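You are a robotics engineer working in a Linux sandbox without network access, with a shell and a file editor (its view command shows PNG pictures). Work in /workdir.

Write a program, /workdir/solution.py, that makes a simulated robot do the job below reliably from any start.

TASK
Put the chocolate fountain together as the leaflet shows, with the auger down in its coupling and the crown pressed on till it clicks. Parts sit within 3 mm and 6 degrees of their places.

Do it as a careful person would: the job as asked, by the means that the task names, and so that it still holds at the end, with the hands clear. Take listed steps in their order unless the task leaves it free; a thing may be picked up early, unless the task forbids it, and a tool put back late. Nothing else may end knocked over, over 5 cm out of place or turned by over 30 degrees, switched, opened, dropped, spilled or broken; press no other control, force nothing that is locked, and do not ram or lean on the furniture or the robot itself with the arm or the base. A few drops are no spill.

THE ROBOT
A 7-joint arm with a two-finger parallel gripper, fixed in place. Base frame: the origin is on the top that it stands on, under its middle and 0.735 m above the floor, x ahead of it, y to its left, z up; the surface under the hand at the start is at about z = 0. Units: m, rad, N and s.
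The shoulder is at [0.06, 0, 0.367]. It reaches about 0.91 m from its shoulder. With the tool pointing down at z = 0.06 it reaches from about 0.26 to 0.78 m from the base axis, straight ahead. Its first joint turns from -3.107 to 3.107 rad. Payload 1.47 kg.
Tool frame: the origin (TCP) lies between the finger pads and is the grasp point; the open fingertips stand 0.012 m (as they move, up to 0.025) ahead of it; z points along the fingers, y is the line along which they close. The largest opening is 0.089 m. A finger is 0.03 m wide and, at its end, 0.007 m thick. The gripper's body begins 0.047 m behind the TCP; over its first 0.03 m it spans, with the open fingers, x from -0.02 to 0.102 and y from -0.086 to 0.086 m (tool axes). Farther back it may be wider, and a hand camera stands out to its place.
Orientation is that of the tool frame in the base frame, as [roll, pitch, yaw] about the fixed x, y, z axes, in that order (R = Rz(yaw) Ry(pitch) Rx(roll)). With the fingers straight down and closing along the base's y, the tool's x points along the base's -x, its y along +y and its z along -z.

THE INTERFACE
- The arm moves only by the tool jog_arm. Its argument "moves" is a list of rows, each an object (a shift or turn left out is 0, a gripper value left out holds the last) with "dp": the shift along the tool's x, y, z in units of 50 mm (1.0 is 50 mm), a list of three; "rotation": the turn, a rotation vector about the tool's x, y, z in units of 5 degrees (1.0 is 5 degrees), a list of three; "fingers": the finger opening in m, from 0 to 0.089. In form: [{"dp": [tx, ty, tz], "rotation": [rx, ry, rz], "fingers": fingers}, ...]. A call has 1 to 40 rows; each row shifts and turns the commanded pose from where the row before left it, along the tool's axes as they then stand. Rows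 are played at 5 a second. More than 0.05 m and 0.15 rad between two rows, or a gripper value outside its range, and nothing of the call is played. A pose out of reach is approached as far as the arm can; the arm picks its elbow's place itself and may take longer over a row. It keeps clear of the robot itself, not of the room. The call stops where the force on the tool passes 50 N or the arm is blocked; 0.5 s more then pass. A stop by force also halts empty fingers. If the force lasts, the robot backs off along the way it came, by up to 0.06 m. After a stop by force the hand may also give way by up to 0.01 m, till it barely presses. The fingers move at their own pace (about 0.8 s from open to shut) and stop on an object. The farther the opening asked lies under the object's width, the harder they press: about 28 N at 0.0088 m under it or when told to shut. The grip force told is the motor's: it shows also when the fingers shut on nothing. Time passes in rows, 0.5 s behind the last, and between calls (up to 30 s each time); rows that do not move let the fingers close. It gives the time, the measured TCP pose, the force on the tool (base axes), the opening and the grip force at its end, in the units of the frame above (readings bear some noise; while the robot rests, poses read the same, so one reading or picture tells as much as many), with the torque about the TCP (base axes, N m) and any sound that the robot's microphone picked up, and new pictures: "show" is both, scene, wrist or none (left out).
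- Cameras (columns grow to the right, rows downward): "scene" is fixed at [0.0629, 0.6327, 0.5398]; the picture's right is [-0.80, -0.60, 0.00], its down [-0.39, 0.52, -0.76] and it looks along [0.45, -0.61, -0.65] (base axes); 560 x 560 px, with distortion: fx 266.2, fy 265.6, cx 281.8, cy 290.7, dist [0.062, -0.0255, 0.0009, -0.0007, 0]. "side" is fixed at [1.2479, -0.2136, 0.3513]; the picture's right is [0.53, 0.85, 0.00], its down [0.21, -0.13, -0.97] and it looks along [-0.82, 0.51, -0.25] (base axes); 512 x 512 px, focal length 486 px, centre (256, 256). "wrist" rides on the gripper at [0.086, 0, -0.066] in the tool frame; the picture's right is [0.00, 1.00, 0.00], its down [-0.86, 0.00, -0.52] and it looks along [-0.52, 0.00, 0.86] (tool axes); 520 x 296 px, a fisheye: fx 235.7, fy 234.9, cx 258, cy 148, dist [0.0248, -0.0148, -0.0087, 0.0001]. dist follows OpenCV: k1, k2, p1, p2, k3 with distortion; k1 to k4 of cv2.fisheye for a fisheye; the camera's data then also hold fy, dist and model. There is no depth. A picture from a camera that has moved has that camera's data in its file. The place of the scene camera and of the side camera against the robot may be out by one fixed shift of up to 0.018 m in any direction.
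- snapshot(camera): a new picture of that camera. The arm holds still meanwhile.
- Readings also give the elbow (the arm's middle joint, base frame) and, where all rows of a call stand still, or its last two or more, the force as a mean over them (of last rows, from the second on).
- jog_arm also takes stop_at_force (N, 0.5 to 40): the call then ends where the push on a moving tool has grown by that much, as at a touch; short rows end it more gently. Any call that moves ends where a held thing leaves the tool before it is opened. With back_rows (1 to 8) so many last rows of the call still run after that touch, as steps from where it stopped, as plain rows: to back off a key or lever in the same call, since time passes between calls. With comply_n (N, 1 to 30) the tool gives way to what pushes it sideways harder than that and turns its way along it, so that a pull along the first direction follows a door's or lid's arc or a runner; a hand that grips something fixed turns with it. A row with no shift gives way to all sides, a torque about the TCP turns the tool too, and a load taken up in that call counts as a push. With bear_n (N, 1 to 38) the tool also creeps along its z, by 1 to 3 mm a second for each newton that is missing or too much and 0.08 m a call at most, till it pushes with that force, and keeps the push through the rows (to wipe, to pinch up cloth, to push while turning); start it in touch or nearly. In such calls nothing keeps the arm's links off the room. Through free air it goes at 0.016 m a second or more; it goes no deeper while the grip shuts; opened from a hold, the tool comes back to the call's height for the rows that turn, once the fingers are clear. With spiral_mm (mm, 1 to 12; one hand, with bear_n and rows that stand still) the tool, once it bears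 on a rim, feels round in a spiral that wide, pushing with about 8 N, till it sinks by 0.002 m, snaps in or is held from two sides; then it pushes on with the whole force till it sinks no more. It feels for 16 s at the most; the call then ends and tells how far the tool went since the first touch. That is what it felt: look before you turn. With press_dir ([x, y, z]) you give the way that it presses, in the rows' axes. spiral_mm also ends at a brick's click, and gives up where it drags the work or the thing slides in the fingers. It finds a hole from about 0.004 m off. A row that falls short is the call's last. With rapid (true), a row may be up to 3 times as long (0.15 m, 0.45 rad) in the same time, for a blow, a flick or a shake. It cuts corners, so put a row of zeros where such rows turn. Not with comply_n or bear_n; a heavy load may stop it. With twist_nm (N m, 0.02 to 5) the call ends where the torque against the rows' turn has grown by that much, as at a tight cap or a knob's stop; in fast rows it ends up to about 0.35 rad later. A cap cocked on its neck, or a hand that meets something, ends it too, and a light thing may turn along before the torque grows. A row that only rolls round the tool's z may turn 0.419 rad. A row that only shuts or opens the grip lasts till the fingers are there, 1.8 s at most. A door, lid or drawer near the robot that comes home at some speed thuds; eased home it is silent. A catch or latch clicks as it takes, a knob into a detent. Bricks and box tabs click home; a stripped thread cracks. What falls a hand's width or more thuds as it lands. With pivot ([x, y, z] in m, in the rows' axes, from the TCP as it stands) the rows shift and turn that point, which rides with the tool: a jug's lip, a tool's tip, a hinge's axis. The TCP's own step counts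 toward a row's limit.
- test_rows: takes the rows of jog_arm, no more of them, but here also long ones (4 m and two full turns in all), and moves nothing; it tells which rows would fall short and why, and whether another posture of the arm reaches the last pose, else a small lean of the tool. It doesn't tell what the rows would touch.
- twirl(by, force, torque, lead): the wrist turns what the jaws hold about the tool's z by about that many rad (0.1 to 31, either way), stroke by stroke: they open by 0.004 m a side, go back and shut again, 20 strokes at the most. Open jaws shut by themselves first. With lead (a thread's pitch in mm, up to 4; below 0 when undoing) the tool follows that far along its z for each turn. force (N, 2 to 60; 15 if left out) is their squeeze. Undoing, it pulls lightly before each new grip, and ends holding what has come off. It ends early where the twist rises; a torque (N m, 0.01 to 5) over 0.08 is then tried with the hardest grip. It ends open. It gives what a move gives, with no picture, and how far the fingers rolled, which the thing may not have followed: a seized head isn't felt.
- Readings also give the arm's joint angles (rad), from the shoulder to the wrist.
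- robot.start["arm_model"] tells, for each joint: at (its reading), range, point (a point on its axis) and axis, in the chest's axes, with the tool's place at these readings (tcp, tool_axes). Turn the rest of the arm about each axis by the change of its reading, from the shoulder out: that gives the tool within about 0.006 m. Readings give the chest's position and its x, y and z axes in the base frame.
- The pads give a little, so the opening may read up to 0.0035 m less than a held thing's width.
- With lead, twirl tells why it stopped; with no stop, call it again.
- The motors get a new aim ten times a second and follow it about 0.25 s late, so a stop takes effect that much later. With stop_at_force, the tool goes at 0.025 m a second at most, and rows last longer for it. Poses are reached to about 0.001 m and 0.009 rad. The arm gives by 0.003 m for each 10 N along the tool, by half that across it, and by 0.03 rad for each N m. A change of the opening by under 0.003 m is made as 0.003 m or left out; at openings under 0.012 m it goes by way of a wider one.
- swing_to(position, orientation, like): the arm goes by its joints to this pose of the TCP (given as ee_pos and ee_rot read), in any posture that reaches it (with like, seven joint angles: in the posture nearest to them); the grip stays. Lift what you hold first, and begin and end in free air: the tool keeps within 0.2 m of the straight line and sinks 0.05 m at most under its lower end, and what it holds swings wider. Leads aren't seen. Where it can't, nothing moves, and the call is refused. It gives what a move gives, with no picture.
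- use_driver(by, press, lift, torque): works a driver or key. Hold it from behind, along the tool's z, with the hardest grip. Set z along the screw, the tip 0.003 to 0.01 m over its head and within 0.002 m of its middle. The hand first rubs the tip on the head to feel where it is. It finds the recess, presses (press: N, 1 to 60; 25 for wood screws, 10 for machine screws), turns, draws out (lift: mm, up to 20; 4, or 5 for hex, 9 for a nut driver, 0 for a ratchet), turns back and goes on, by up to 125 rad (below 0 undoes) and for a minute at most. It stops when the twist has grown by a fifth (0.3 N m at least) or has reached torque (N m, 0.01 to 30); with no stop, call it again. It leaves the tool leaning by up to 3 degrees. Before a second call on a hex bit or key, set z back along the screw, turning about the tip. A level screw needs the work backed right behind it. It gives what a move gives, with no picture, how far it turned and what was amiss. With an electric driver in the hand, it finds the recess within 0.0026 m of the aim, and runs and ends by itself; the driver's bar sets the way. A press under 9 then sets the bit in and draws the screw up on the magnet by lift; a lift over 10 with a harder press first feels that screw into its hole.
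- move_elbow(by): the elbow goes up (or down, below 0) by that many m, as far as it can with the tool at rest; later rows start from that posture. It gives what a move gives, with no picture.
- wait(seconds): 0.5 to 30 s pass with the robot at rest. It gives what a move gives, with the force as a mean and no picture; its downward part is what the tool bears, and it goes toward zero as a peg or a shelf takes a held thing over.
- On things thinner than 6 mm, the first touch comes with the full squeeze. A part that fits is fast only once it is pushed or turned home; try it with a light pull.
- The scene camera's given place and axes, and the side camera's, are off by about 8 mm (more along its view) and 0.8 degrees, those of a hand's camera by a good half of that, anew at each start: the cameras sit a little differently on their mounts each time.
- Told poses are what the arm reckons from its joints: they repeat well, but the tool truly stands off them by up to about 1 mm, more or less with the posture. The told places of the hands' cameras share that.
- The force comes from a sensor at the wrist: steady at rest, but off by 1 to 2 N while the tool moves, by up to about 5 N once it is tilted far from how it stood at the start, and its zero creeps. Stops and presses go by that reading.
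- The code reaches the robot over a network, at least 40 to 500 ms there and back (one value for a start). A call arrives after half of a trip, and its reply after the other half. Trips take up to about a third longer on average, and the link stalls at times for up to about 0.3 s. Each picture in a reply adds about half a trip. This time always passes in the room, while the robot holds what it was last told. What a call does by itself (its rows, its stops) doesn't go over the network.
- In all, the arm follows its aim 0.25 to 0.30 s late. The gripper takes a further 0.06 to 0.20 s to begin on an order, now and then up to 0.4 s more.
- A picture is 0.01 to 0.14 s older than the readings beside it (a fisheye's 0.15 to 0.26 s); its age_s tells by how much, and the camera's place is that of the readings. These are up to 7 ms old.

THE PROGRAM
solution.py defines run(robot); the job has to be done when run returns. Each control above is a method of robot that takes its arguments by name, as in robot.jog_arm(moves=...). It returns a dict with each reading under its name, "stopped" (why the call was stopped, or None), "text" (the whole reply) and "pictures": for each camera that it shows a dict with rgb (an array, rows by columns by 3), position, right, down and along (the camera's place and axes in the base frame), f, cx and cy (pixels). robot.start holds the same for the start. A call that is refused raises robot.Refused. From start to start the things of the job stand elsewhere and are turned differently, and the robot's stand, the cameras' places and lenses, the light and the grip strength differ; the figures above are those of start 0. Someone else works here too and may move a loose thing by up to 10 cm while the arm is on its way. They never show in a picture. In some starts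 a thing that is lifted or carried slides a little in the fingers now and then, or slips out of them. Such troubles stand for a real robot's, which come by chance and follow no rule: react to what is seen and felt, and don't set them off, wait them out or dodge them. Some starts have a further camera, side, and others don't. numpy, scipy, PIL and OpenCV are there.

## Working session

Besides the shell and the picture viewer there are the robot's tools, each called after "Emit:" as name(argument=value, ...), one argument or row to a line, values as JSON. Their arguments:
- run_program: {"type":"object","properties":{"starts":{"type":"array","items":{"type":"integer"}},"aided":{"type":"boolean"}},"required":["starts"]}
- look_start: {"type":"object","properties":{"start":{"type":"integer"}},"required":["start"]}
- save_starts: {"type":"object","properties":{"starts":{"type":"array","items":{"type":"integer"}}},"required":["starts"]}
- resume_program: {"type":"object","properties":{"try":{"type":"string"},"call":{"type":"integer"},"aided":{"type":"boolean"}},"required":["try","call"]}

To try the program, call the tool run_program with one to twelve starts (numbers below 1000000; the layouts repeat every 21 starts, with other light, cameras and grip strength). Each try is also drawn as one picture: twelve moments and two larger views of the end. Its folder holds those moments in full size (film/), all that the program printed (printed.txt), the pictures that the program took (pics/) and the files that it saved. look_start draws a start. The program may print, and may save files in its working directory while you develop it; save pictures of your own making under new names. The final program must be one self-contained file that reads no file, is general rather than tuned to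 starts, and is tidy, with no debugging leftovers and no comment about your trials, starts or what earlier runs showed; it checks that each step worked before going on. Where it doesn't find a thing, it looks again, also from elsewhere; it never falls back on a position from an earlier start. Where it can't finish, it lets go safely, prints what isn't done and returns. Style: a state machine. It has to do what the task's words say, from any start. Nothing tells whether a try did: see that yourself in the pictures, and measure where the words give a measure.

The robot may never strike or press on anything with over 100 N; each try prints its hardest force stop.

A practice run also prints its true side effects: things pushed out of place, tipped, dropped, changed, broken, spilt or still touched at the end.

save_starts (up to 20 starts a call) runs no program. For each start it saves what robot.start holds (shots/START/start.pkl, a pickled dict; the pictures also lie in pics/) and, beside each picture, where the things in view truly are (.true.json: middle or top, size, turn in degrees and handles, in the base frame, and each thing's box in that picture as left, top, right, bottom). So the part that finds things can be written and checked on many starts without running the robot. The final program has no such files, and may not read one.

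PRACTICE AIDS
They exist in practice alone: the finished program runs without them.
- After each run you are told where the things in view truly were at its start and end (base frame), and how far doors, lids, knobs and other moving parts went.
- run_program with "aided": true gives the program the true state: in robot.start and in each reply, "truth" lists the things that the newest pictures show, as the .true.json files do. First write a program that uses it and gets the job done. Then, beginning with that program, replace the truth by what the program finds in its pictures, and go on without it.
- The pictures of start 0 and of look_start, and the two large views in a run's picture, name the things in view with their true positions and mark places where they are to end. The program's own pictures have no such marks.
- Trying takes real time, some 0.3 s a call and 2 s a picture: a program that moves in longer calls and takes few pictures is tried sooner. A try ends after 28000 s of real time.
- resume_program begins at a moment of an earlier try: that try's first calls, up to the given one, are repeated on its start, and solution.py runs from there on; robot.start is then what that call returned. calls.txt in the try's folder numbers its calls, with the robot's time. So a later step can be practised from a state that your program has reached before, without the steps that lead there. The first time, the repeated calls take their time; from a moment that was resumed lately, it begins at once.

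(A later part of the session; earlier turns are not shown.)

```bash
cd /workdir && cat src/15_vision.py
```

```text
# ---------------------------------------------------------------- seeing

# Middle and spread of each colour in log(red / green), log(blue / green) and log(green).
COLOURS = {"maroon": ((0.68, -0.38, 3.6), (0.17, 0.17, 0.8)), "red": ((1.2, -0.17, 3.5), (0.35, 0.3, 1.0)),
           "cream": ((0.09, -0.23, 5.1), (0.14, 0.16, 0.6)), "black": ((-0.05, -0.12, 2.8), (0.25, 0.25, 0.9)),
           "steel": ((0.1, -0.18, 4.6), (0.16, 0.2, 1.0)), "teal": ((-0.52, -0.14, 4.1), (0.22, 0.22, 1.0))}
NEAR_BY = 0.135
GOOD_MATCH = 0.3
# How far a fit may shift a body along x, y and z (m) and tilt it two ways (rad).
STANDING = (0.005, 0.005, 1e-6, 1e-6, 1e-6)


class View:
    """A picture of the wrist camera and the place from which it was taken."""

    def __init__(self, picture, place, axes, gap, mount):
        self.image = cv2.GaussianBlur(picture["rgb"].astype(np.float32), (0, 0), 0.7)
        self.told_eye = np.array(picture["position"])
        self.told_frame = Rotation.from_matrix(np.column_stack([picture[k] for k in ("right", "down", "along")]))
        self.focal, self.middle = np.array([picture["f"], picture["fy"]]), np.array([picture["cx"], picture["cy"]])
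        self.lens = np.r_[picture["dist"][::-1], 1.0]
        self.place, self.axes, self.gap = place, axes, gap
        self.remount(mount)

    def remount(self, mount):
        """Corrects the told place by how the camera truly sits: a shift and a turn in its own axes."""
        self.eye = self.told_eye + self.told_frame.apply(mount[:3])
        self.frame = self.told_frame.as_matrix() @ turn(mount[3:])

    def project(self, points):
        ray = (points - self.eye) @ self.frame
        off_axis = np.hypot(ray[..., 0], ray[..., 1]) + 1e-12
        angle = np.minimum(np.arctan2(off_axis, ray[..., 2]), 1.25)
        return ray[..., :2] * (angle * np.polyval(self.lens, angle ** 2) / off_axis)[..., None] * self.focal + self.middle

    def sample(self, pixels):
        return cv2.remap(self.image, pixels.astype(np.float32), None, cv2.INTER_CUBIC, borderMode=cv2.BORDER_REPLICATE)

    def pixel_size(self, point):
        return np.linalg.norm(point - self.eye) / self.focal[0]

    def shows(self, points, others=()):
        """Which points lie in the picture and behind neither the fingers nor the other bodies."""
        off = np.abs(self.project(points) - self.middle)
        seen = (np.hypot(off[..., 0], off[..., 1]) < 240) & (off[..., 1] < self.middle[1] - 5)
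        eye, points_in_tool = (self.eye - self.place) @ self.axes, (points - self.place) @ self.axes
        for x in (-0.017, 0.0, 0.017):
            share = (eye[0] - x) / np.maximum(eye[0] - points_in_tool[..., 0], 1e-6)
            crossing = eye + share[..., None] * (points_in_tool - eye)
            back, out = fingertip(self.gap) + 0.002 - crossing[..., 2], np.abs(crossing[..., 1]) - self.gap / 2
            thickness = 0.012 + 0.3 * back + 0.05 * (back > 0.04)
            seen &= ~((share < 1) & (back > 0) & (out > -0.0015) & (out < thickness))
        for body in others:
            seen &= ~body.hides(self.eye, points.reshape(-1, 3)).reshape(seen.shape)
        return seen

    def flatten(self, middle, count, pitch):
        """A level square around a point, as seen from above: its colours, and where it shows."""
        steps = np.arange(-count, count + 1) * pitch
        points = middle + np.stack([*np.meshgrid(steps, steps), np.zeros((len(steps),) * 2)], -1)
        return self.sample(self.project(points)), self.shows(points)


def likeness(colours, name):
    red, green, blue = np.moveaxis(np.log(np.maximum(colours, 0) + 5), -1, 0)
    middle, spread = COLOURS[name]
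    return np.exp(-0.5 * (((np.stack([red - green, blue - green, green], -1) - middle) / spread) ** 2).sum(-1))


def grain(across, along, colours):
    """The way of an edge as a doubled angle, of size 1 at a clear edge, from two slopes of the colours."""
    slope = across + 1j * along
    return (slope ** 2).sum(-1) / ((np.abs(slope) ** 2).sum(-1) + (2.0 + 0.03 * colours.mean(-1)) ** 2)


def grain_of(colours):
    return grain(*np.gradient(colours, axis=(1, 0)), colours)


def candidates(view, shape, middle, reach, most=4):
    """The places near `middle` at which an upright shape agrees best with the picture."""
    pitch = max(view.pixel_size(middle + shape.height * UP), reach / 200)
    count = int(reach / pitch) + 1
    body = Body(shape, middle)
    in_sight = ~body.hides(view.eye, body.placed(shape.points))
    rings = [(r, z) for number, (r, z, kind) in enumerate(shape.rings)
             if kind != NEAR_STEP and in_sight[shape.ring_of == number].mean() > 0.3]
    terms = [(None, 2 / len(rings), r, z) for r, z in rings] + list(shape.paint)
    score = np.zeros((2 * count + 1,) * 2)
    for colour, weight, radius, z in terms:
        margin = int(radius / pitch) + 2
        colours, seen = view.flatten(middle + z * UP, count + margin, pitch)
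        sign = (likeness(colours, colour) if colour else grain_of(colours)) * seen
        for angle in around(32):
            column, row = margin + np.round(level(angle)[:2] * radius / pitch).astype(int)
            patch = sign[row:row + len(score), column:column + len(score)]
            score += weight / 32 * (patch if colour else (patch * np.exp(-2j * angle)).real)
    rows, columns = np.nonzero(score == cv2.dilate(score, np.ones((9, 9))))
    best = np.argsort(-score[rows, columns])[:most]
    return [middle + pitch * np.array([columns[k] - count, rows[k] - count, 0]) for k in best]


def edge_offsets(view, pixels, normals, kinds, window):
    """How far along each normal the likeliest edge lies, in pixels, and how clear it is."""
    steps = np.arange(-window - 1.75, window + 1.76, 0.25)
    colours = view.sample(pixels[:, None] + steps[:, None] * normals[:, None])
    grey = colours.mean(2)
    strength = np.where(kinds[:, None] == FAR_RIDGE, (2 * grey[:, 6:-6] - grey[:, 12:] - grey[:, :-12]) / 2,
                        np.linalg.norm(colours[:, 8:-4] - colours[:, 4:-8], axis=2))
    inner, steps = strength[:, 1:-1], steps[7:-7]
    peaks = inner * ((inner >= strength[:, 2:]) & (inner > strength[:, :-2]))
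    best = np.argmax(peaks * np.exp(-(steps / window) ** 2), axis=1)
    peak = np.maximum(peaks[np.arange(len(best)), best], 0)
    return steps[best], peak ** 2 / (peak ** 2 + (3.0 + 0.04 * grey.mean(1)) ** 2)


def fit(view, guess, play=STANDING, others=(), window=3.0, start=(0, 0, 0)):
    """Shifts and tilts a body, within its play, till its rings lie on the picture's edges."""
    shape, frame, play = guess.shape, guess.frame, np.array(play)
    pivot = guess.top
    near = np.linalg.norm(guess.foot + shape.points[:, 2:] * guess.up - view.eye, axis=1) < NEAR_BY
    usable = shape.kinds != np.where(near, FAR_RIDGE, NEAR_STEP)

    def moved(change, points):
        return pivot + change[:3] + (guess.foot + points @ frame.T - pivot) @ turn(frame[:, :2] @ change[3:]).T

    change, body = np.r_[start, 0.0, 0.0], guess
    for reach in (window, (window + 1.5) / 2, 1.5, 1.0, None):
        foot, above = moved(change, np.array([0 * UP, UP]))
        body = Body(shape, foot, above - foot)
        seen = usable & view.shows(moved(change, shape.points), [body, *others])
        if seen.sum() < 14:
            return body
        points, kinds = shape.points[seen], shape.kinds[seen]
        pixels = view.project(moved(change, points))
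        tangents = view.project(moved(change, points + 1e-4 * shape.tangents[seen])) - pixels
        tangents /= np.linalg.norm(tangents, axis=1, keepdims=True)
        normals = tangents[:, ::-1] * [1, -1]
        offsets, clear = edge_offsets(view, pixels, normals, kinds, reach or 1.5)
        if reach is None:
            body.match = float(np.mean(clear * np.exp(-(offsets / 0.8) ** 2)))
            return body
        slopes = np.column_stack([((view.project(moved(change + 1e-5 * unit, points)) - pixels) * normals).sum(1) / 1e-5
                                  for unit in np.eye(5)]) * play
        step = np.zeros(5)
        for _ in range(4):
            weights = clear / (1 + ((offsets - slopes @ step) / (0.4 * reach)) ** 2)
            step = np.linalg.solve(slopes.T @ (weights[:, None] * slopes) + np.eye(5),
                                   slopes.T @ (weights * offsets) - change / play)
        change = change + step * play


def painted(view, body):
    """How well the colours on and around a body are those of its shape, from 0 to 1."""
    agreement = 1.0
    for colour, sign, radius, z in body.shape.paint:
        points = body.placed(np.array([radius * level(angle) + z * UP for angle in around(24)]))
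        seen = view.shows(points)
        like = likeness(view.sample(view.project(points)[None])[0], colour)[seen]
        share = (like if sign > 0 else 1 - like).sum() / max(seen.sum(), 8)
        agreement *= min(1.0, share / (0.45 if sign > 0 else 0.65)) ** 2
    return agreement


def steep(view, point):
    """Whether the picture shows a point, and from high enough to measure it."""
    return bool(view.shows(point[None])[0]) and angle_between(view.eye - point, UP) < np.radians(55)


def spot(view, shape, middle, reach, others=(), most=3, may_lean=False):
    """The standing shape that matches one picture best near `middle`."""
    bodies = [fit(view, Body(shape, foot), others=others) for foot in candidates(view, shape, middle, reach, most)]
    if may_lean:
        bodies = [leaning(view, body) for body in bodies]
    for body in bodies:
        body.match *= 1.0 if others else painted(view, body)
    return max(bodies, key=lambda body: body.match)


def leaning(view, auger):
    """The auger with its head kept and its lean measured, from where its pale flights end over the tray."""
    length, radius, steps = 0.118, 0.0117, np.arange(-0.25, 0.251, 0.006)
    ups = auger.up + np.stack([*np.meshgrid(steps, steps), np.zeros((len(steps),) * 2)], -1).reshape(-1, 3)
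    ups /= np.linalg.norm(ups, axis=1, keepdims=True)
    ends = auger.top - length * ups
    facing = np.cross(ups, np.cross(view.eye - ends, ups))
    off_axis = np.linalg.norm(facing, axis=1)
    facing /= off_axis[:, None] + 1e-9
    arc = np.radians(np.arange(-75, 76, 15))[:, None]
    ways = np.cos(arc) * facing[:, None] + np.sin(arc) * np.cross(ups, facing)[:, None]
    inside, outside, spine = (likeness(view.sample(view.project(points)), "steel") ** 0.25 for points in (
        ends[:, None] + (radius - 0.0015) * ways, ends[:, None] + (radius + 0.0015) * ways,
        auger.top - np.linspace(0.03, length, 6)[:, None] * ups[:, None] + 0.006 * facing[:, None]))
    seen = view.shows(ends[:, None] + radius * ways)
    scores = ((inside - outside) * seen).sum(1) / np.maximum(seen.sum(1), 6) * spine.min(1)
    scores *= np.minimum(1, off_axis / 0.025)
    up = ups[scores.argmax()]
    if scores.max() < 0.25 or angle_between(up, auger.up) < np.radians(1.7):
        return auger
    return Body(auger.shape, auger.top - auger.shape.height * up, up, auger.match)


def find(views, shape, middle, reach, taken=()):
    """The upright shape on which the pictures agree, off the places that are taken, or None."""
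    best = None
    for view in views:
        for foot in candidates(view, shape, middle, reach, 6):
            body = fit(view, Body(shape, foot))
            if not steep(view, body.top) or body.match * painted(view, body) < GOOD_MATCH or any(
                    flat_distance(body.foot, other.foot) < max(shape.radius, other.shape.radius) for other in taken):
                continue
            fits = [(other, fit(other, body)) for other in views if steep(other, body.top)]
            scores = [again.match * painted(other, again) * (flat_distance(again.foot, body.foot) < 0.006)
                      for other, again in fits]
            agreed = Body(shape, np.median([again.foot for _, again in fits], 0), match=sum(scores) / (len(fits) + 0.5))
            if len(fits) > 1 and agreed.match > GOOD_MATCH and (best is None or agreed.match > best.match):
                best = agreed
    return best


def find_leaflet(view, base):
    """A point on the foot edge of the leaflet that stands by the base and the way to its back, or None."""
    count, pitch = 110, 0.004
    colours, seen = view.flatten(at_height(base, 0), count, pitch)
    paper = likeness(colours, "steel") > 0.15
    depths, widths = np.arange(10, 95), np.arange(-40, 41)
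    best = 0.55, None
    for angle in around(240):
        spots = depths[:, None, None] * level(angle)[:2] + widths[:, None] * level(angle + np.pi / 2)[:2]
        columns, rows = np.moveaxis(np.round(spots).astype(int) + count, -1, 0)
        share = (paper & seen)[rows, columns].sum(1) / np.maximum(seen[rows, columns].sum(1), 25)
        steps = np.correlate(share, np.r_[-np.ones(12), np.ones(12)] / 12, "valid")
        if steps.max() > best[0]:
            best = steps.max(), (at_height(base, 0) + depths[steps.argmax() + 11] * pitch * level(angle), level(angle))
    return best[1]


def square_turn(view, middle, radius, colour=None):
    """The turn of a square, from the ways of the edges (of one colour, if given) around a point."""
    count = max(20, int(radius / view.pixel_size(middle)))
    colours, seen = view.flatten(middle, count, radius / count)
    layers = cv2.GaussianBlur(likeness(colours, colour), (0, 0), 2)[..., None] if colour else colours
    slope = np.gradient(layers, axis=1) + 1j * np.gradient(layers, axis=0)
    within = (np.hypot(*np.mgrid[-count:count + 1, -count:count + 1]) < count) & seen
    weights, ways = np.abs(slope[within]).ravel() ** 2, np.exp(4j * np.angle(slope[within])).ravel()
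    way = np.angle(weights @ ways)
    for _ in range(3):
        way = np.angle((weights * np.exp(np.cos(np.angle(ways) - way))) @ ways)
    return way / 4


def calibrate(sightings, mount):
    """Finds how the camera sits, from (view, name, body) sightings of things from several places."""
    names = sorted({name for _, name, _ in sightings})
    places = [np.median([body.top[:2] for _, other, body in sightings if other == name], 0) for name in names]
    pixels = [view.project(body.top) for view, _, body in sightings]
    doubts = [np.hypot(0.3, 0.0004 / view.pixel_size(body.top)) for view, _, body in sightings]

    def errors(x):
        for view in {view for view, _, _ in sightings}:
            view.remount(x[:6])
        tops = dict(zip(names, x[6:].reshape(-1, 2)))
        return np.concatenate([(view.project(np.r_[tops[name], body.top[2]]) - pixel) / doubt
                               for (view, name, body), pixel, doubt in zip(sightings, pixels, doubts)]
                              + [x[:3] / 0.008, x[3:6] / 0.015])

    x = np.r_[mount, np.ravel(places)]
    for scale in (10.0, 1.5):
        x = least_squares(errors, x, loss="cauchy", f_scale=scale, x_scale=0.001).x
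    errors(x)
    return x[:6]
```

```bash
cd /workdir && cat src/20_arm.py
```

```text
# ---------------------------------------------------------------- the arm and the room

OPEN = 0.089
FELL_SHORT = "it fell short"
PAD_HALF_WIDTH = 0.015
CAMERA_IN_TOOL = np.array([0.086, 0.0, -0.066])
# Balls (x, y, z, radius in tool axes) that cover the gripper's body, its rear box and the camera.
HAND_BALLS = np.array(
    [(0, y, z, r) for y in (-0.027, 0, 0.027) for z, r in ((-0.069, 0.027), (-0.1, 0.031), (-0.135, 0.036))]
    + [(-0.045, y, z, 0.015) for y in (-0.009, 0.009) for z in (-0.089, -0.11)]
    + [(0.09, 0, -0.081, 0.022), (0.06, 0, -0.1, 0.009), (0, 0, -0.175, 0.04)])
NO_LOAD = np.zeros((0, 4))
PLATE = np.array([[-0.15, -0.128, 0.065], [0.137, 0.222, 0.103]])
ROBOT_POSTS = [(0.06, 0.0, 0.066, 0.0, 0.43), (-0.11, 0.18, 0.04, 0.0, 1.2)]


def fingertip(gap):
    """How far the fingertips stand ahead of the TCP; they swing forward as they close."""
    return 0.012 + np.sqrt(0.055 ** 2 - (0.0355 - (OPEN - gap) / 2) ** 2) - 0.042


def finger_balls(gap):
    """Balls over both fingers, from their tips to their linkage."""
    finger = [(x, r, back, r) for x in (-0.011, 0, 0.011) for back, r in ((0.003, 0.004), (0.014, 0.004), (0.03, 0.005))]
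    finger += [(0, 0.005, 0.047, 0.012), (0, 0.024, 0.064, 0.014)]
    return np.array([(x, side * (gap / 2 + out), fingertip(gap) - back, r)
                     for side in (-1, 1) for x, out, back, r in finger])


class Chain:
    """Kinematics of the arm for many postures at once."""

    def __init__(self, start):
        model, chest = start["arm_model"], np.array(start["chest position"])
        self.zero = np.array(model["at"])
        self.low, self.high = np.array(model["range"]).T
        self.low[5] = 0.05  # The wrist always bends the same way, so that no move has to flip it.
        self.points = np.array(model["point"]) + chest
        self.axes = np.array(model["axis"]) / np.linalg.norm(model["axis"], axis=1)[:, None]
        self.tcp = np.array(model["tcp"]) + chest
        self.tool = Rotation.from_matrix(np.array(model["tool_axes"]).T).as_matrix()
        self.shoulder = self.points[0]

    def forward(self, joints):
        """TCP, tool axes, joint points and joint axes of each posture."""
        joints = np.atleast_2d(joints)
        rot, shift = np.tile(np.eye(3), (len(joints), 1, 1)), np.zeros((len(joints), 3))
        points, axes = [], []
        for point, axis, angle in zip(self.points, self.axes, (joints - self.zero).T):
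            points.append(rot @ point + shift)
            axes.append(rot @ axis)
            rot = rot @ turn(np.outer(angle, axis))
            shift = points[-1] - rot @ point
        return rot @ self.tcp + shift, rot @ self.tool, np.stack(points, 1), np.stack(axes, 1)

    def solve(self, places, axes, seeds, rounds=30):
        """Postures near the seeds, with the third joint kept, and whether each reaches its pose."""
        joints = np.array(seeds, float)
        for _ in range(rounds):
            tcp, tool, points, joint_axes = self.forward(joints)
            error = np.hstack([places - tcp, 0.3 * turn_vector(axes @ tool.transpose(0, 2, 1))])
            columns = np.concatenate([np.cross(joint_axes, tcp[:, None] - points), 0.3 * joint_axes], 2)
            columns[:, 2] = 0
            normal = columns.transpose(0, 2, 1) @ columns + 5e-5 * np.eye(6)
            step = (columns @ np.linalg.solve(normal, error[..., None]))[..., 0]
            step /= np.maximum(1, np.abs(step).max(1, keepdims=True) / 0.5)
            joints = np.clip(joints + step, self.low + 0.05, self.high - 0.05)
        return joints, np.linalg.norm(error, axis=1) < 5e-4

    def seeds(self, place):
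        """Postures to start from: with the elbow up, and with the elbow out to either side."""
        way = bearing(place - self.shoulder)
        wrists = (0, 0.9, 0), (1.2, 0.9, 1), (-1.2, 0.9, -1), (0, 1.2, 2.4), (0, 1.2, -2.4)
        return ([(way, 0.4, 0, 1.8, *wrist) for wrist in wrists]
                + [(way - 0.9 * side, 0.9, side, 2.1, -side, 1.3, roll) for side in (-1, 1) for roll in (-2.3, 0, 2.3)])

    def strain(self, joints):
        """A cost that grows near the joints' limits and with a stretched elbow."""
        room = np.minimum(joints - self.low, self.high - joints).min(-1)
        return 4 * np.maximum(0, 0.4 - room) + 3 * np.maximum(0, 0.95 - joints[..., 3])

    @staticmethod
    def link_balls(tool, points, axes):
        """Balls over the wrist (the first three), the forearm and the elbow."""
        wrist, knee = points[:, 4], points[:, 6] - 0.097 * tool[:, :, 2]
        centres = [(knee + points[:, 6]) / 2, knee, wrist]
        centres += [wrist - back * axes[:, 4] for back in (0.06, 0.12, 0.18, 0.24, 0.3)] + [points[:, 3]]
        return np.stack(centres, 1), np.array([0.042, 0.048, 0.065, 0.06, 0.052, 0.052, 0.055, 0.06, 0.075])


def post_gaps(centres, posts):
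    """Distances from points to the nearest of some upright cylinders (x, y, radius, foot, top)."""
    if not posts:
        return np.full(centres.shape[:-1], 1.0)
    x, y, radius, foot, top = np.array(posts).T
    side = np.hypot(centres[..., :1] - x, centres[..., 1:2] - y) - radius
    above = np.maximum(centres[..., 2:] - top, foot - centres[..., 2:])
    outside = np.hypot(np.maximum(side, 0), np.maximum(above, 0))
    return (outside + np.minimum(np.maximum(side, above), 0)).min(-1)


def plate_gap(centres):
    """Distances from points to the plate that the robot stands on, which overhangs the table."""
    beyond = np.maximum(PLATE[0] - centres, centres - PLATE[1])
    return np.linalg.norm(np.maximum(beyond, 0), axis=-1) + np.minimum(beyond.max(-1), 0)


@dataclass
class Room:
    """What the arm has to keep clear of."""
    posts: list
    work: list
    leaflet: tuple = None

    def gaps(self, centres, with_work=True):
        gaps = post_gaps(centres, self.posts + (self.work if with_work else []))
        gaps = np.minimum(gaps, plate_gap(centres))
        if self.leaflet is not None:
            foot, back = self.leaflet
            depth, z = (centres - foot) @ back, centres[..., 2]
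            board = np.maximum(0.45 * z - 0.89 * depth, z - 0.275)
            gaps = np.minimum(gaps, np.minimum(board, 0.24 - depth))
        return gaps


@dataclass
class Plan:
    """A route of tool poses and the posture in which it begins."""
    cost: float
    route: list
    joints: np.ndarray


class Arm:
    """Moves the robot and plans clear ways for it."""

    def __init__(self, robot):
        self.robot, self.chain = robot, Chain(robot.start)
        self.load, self.sounds = NO_LOAD, []
        self.read(robot.start)
        self.aim = self.place, self.axes

    def read(self, reply):
        self.reply = reply
        self.place = np.array(reply["ee_pos"])
        self.axes = Rotation.from_euler("xyz", reply["ee_rot"]).as_matrix()
        self.joints = np.array(reply["joint angles"])
        self.gap = reply["finger_gap"]
        self.sounds += [reply["heard"]] if "heard" in reply else []

    # ---- planning

    def clearance(self, joints, room, gap=None, load=None, at_work=False):
        """The least free room of each posture. At work, the hand may touch what it works on."""
        tcp, tool, points, axes = self.chain.forward(joints)
        links, link_radii = self.chain.link_balls(tool, points, axes)
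        balls = np.vstack([HAND_BALLS, finger_balls(gap or self.gap), self.load if load is None else load])
        hand = tcp[:, None] + balls[:, :3] @ tool.transpose(0, 2, 1)
        lifted = len(HAND_BALLS) if at_work else len(balls)
        gaps = [room.gaps(links) - link_radii, links[..., 2] - link_radii,
                post_gaps(links[:, :3], ROBOT_POSTS) - link_radii[:3],
                post_gaps(links, ROBOT_POSTS[1:]) - link_radii,
                room.gaps(hand, not at_work) - balls[:, 3], post_gaps(hand, ROBOT_POSTS) - balls[:, 3],
                (hand[..., 2] - balls[:, 3] - TRAY_RIM)[:, :lifted]]
        return np.hstack(gaps).min(1)

    def plans(self, routes, room, costs=0.0, **hand):
        """The ways to follow one of the routes (lists of tool poses), best first.

        The hand's balls are a little generous: at work they may overlap a thing, as a last resort.
        """
        seeds = np.array([self.chain.seeds(route[0][0]) for route in routes])
        which = np.repeat(np.arange(len(routes)), seeds.shape[1])
        joints = seeds.reshape(-1, 7)
        cost = np.broadcast_to(costs, len(routes))[which].astype(float)
        free, strain, first = np.ones(len(which)), np.zeros(len(which)), None
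        for stage in range(len(routes[0])):
            places = np.array([routes[k][stage][0] for k in which])
            axes = np.array([routes[k][stage][1] for k in which])
            before = joints
            joints, good = self.chain.solve(places, axes, joints, 15 if stage else 35)
            free = np.minimum(free, self.clearance(joints, room, **hand))
            strain = np.maximum(strain, self.chain.strain(joints))
            if stage:
                good &= (free > -0.004) & (np.abs(joints - before).max(1) < 0.9)
            else:
                good &= free > 0.003
                first, cost = joints, cost + 40 * np.maximum(0, 0.015 - free)
            which, joints, cost, free, strain, first = (v[good] for v in (which, joints, cost, free, strain, first))
            if not len(which):
                return []
        cost += strain + 60 * np.maximum(0, 0.025 - free) + 600 * np.maximum(0, 0.004 - free)
        cost += 0.5 * np.abs(first[:, 2]) + 0.06 * np.abs(first - self.joints).sum(1)
        plans = {}
        for k in np.argsort(cost):
            plans.setdefault((which[k], *np.round(first[k], 1)), Plan(cost[k], routes[which[k]], first[k]))
        return list(plans.values())

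    def ladder(self, joints, room):
        """Postures that take the tool up step by step, aside where things or the arm's reach are in the way."""
        shifts = np.array([rise * UP + side * level(angle) for rise, side in ((0.05, 0.025), (0.05, 0.05), (0.03, 0.06))
                           for angle in around(10)] + [0.05 * UP])
        rungs = [joints]
        for _ in range(7):
            tcp, tool, _, _ = self.chain.forward(rungs[-1])
            seeds = np.tile(rungs[-1], (len(shifts), 1))
            found, good = self.chain.solve(tcp + shifts, np.repeat(tool, len(shifts), 0), seeds, 15)
            if not good.any():
                break
            free = np.minimum(self.clearance(found, room), self.clearance((found + seeds) / 2, room))
            cost = 100 * np.maximum(0, 0.03 - free) + self.chain.strain(found) + 0.5 * np.abs(found - seeds).max(1)
            cost += 3 * np.hypot(shifts[:, 0], shifts[:, 1]) - 15 * shifts[:, 2]
            rungs.append(found[good][cost[good].argmin()])
        return rungs

    def way_to(self, goal, room):
        """Postures that lead to the goal, as low and as few as the things in the way allow."""
        ends = np.array([self.joints, goal])
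        end_places, end_free = self.chain.forward(ends)[0], self.clearance(ends, room)

        def spare(start, end):
            joints = np.linspace(start, end, 3 + int(np.abs(end - start).max() / 0.05))
            from_ends = np.linalg.norm(self.chain.forward(joints)[0][:, None] - end_places, axis=2)
            return (self.clearance(joints, room) - np.minimum(0.025, (end_free - 0.002 + 0.2 * from_ends).min(1))).min()

        if spare(*ends) >= 0:
            return [goal]
        ups, downs = self.ladder(self.joints, room), self.ladder(goal, room)
        best = -1.0, None
        for i, j in sorted(np.ndindex(len(ups), len(downs)), key=sum):
            best = max(best, (spare(ups[i], downs[j]), ups[:i + 1] + downs[j::-1]), key=lambda entry: entry[0])
            if best[0] >= 0:
                break
        rungs, way, at = best[1], [], 0
        while at < len(rungs) - 1:
            ahead = next((k for k in range(len(rungs) - 1, at + 1, -1) if spare(rungs[at], rungs[k]) >= 0), at + 1)
            if spare(rungs[at], rungs[ahead]) < -0.012:
                raise NoWay("there is no clear way for the arm")
            at = ahead
            way.append(rungs[at])
        return way

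    # ---- moving

    def begin(self, plans, room):
        """Goes to the beginning of the first plan that the robot can carry out, and returns that plan."""
        for plan in plans[:8]:
            try:
                self.travel(plan.joints, room)
            except NoWay:
                continue
            if len(plan.route) == 1 or self.can_follow(plan.route[1:]):
                return plan
        raise NoWay("the arm has no posture for it")

    def travel(self, goal, room):
        """Swings to a posture, in legs short enough to stay on the checked way."""
        for corner in self.way_to(goal, room):
            start = self.joints
            tcp = self.chain.forward(np.linspace(start, corner, 9))[0]
            bow = np.linalg.norm(tcp - np.linspace(tcp[0], tcp[-1], 9), axis=1).max()
            sag = min(tcp[0, 2], tcp[-1, 2]) - tcp[:, 2].min()
            legs = 1 + int(np.sqrt(max(bow / 0.08, sag / 0.025)))
            for joints in np.linspace(start, corner, legs + 1)[1:]:
                self.swing(joints)

    def swing(self, joints):
        tcp, tool, _, _ = self.chain.forward(joints)
        try:
            reply = self.robot.swing_to(position=tcp[0].tolist(), like=joints.tolist(),
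                                        orientation=Rotation.from_matrix(tool[0]).as_euler("xyz").tolist())
        except self.robot.Refused as refusal:
            raise NoWay(f"the arm refused a swing: {refusal}") from None
        self.read(reply)
        self.aim = tcp[0], tool[0]
        if reply["stopped"]:
            self.aim = self.place, self.axes
            raise Trouble(f"a swing was stopped: {reply['stopped']}")

    @staticmethod
    def row(start, end):
        return {"dp": (start[1].T @ (end[0] - start[0]) / 0.05).tolist(),
                "rotation": (np.degrees(turn_vector(start[1].T @ end[1])) / 5).tolist()}

    def rows_to(self, place, axes, step):
        shift, spin = place - self.aim[0], turn_vector(self.aim[1].T @ axes)
        count = 1 + int(max(np.linalg.norm(shift) / step, np.linalg.norm(spin) / 0.1))
        poses = [(self.aim[0] + shift * s, self.aim[1] @ turn(spin * s)) for s in np.linspace(0, 1, count + 1)]
        return [self.row(a, b) for a, b in zip(poses, poses[1:])]

    def can_follow(self, poses):
        """Asks the robot whether it could jog through these poses from here."""
        poses = [self.aim] + list(poses)
        reply = self.robot.test_rows(moves=[self.row(a, b) for a, b in zip(poses, poses[1:])])
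        return "would fall short" not in reply

    def jog(self, rows, **options):
        self.read(self.robot.jog_arm(moves=rows, show="none", **options))
        return self.reply["stopped"]

    def move(self, place, axes=None, step=0.03, **options):
        """A straight move; returns why it was stopped, or None."""
        axes = self.aim[1] if axes is None else axes
        rows = self.rows_to(place, axes, max(step, np.linalg.norm(place - self.aim[0]) / 38))
        stopped = self.jog(rows, **options)
        if not stopped and np.linalg.norm(self.place - place) > 0.003:
            stopped = FELL_SHORT
        self.aim = (self.place, self.axes) if stopped else (np.array(place), axes)
        return stopped

    def go(self, place, axes=None, **options):
        """A straight move through free air. After a press, the first try may only take up the arm's give."""
        axes = self.aim[1] if axes is None else axes
        stopped = self.move(place, axes, **options)
        if stopped == FELL_SHORT:
            stopped = self.move(place, axes, **options)
        if stopped:
            raise Trouble(f"a move was stopped: {stopped}")

    def shift(self, by, **options):
        return self.move(self.aim[0] + by, **options)

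    def fingers(self, gap):
        self.jog([{"fingers": float(np.clip(gap, 0, OPEN))}] * 2)

    def rest(self, seconds=0.5):
        self.read(self.robot.wait(seconds=seconds))

    def bring(self, point, target, axes=None, within=0.0004, tries=3):
        """Brings a point that rides with the tool to a target, against the play of the joints."""
        axes = self.aim[1] if axes is None else axes
        self.go(target - axes @ point, axes, step=0.015)
        for _ in range(tries):
            error = target - self.place - self.axes @ point
            if np.hypot(error[0], error[1]) < within and abs(error[2]) < 0.001:
                break
            self.go(self.aim[0] + 0.7 * error)

    def bear(self, force, seconds=1.0, **options):
        """Presses straight down with a force."""
        down = (self.aim[1].T @ -UP).tolist()
        stopped = self.jog([{}] * int(5 * seconds), bear_n=force, press_dir=down, **options)
        self.aim = self.place, self.axes
        return stopped
```

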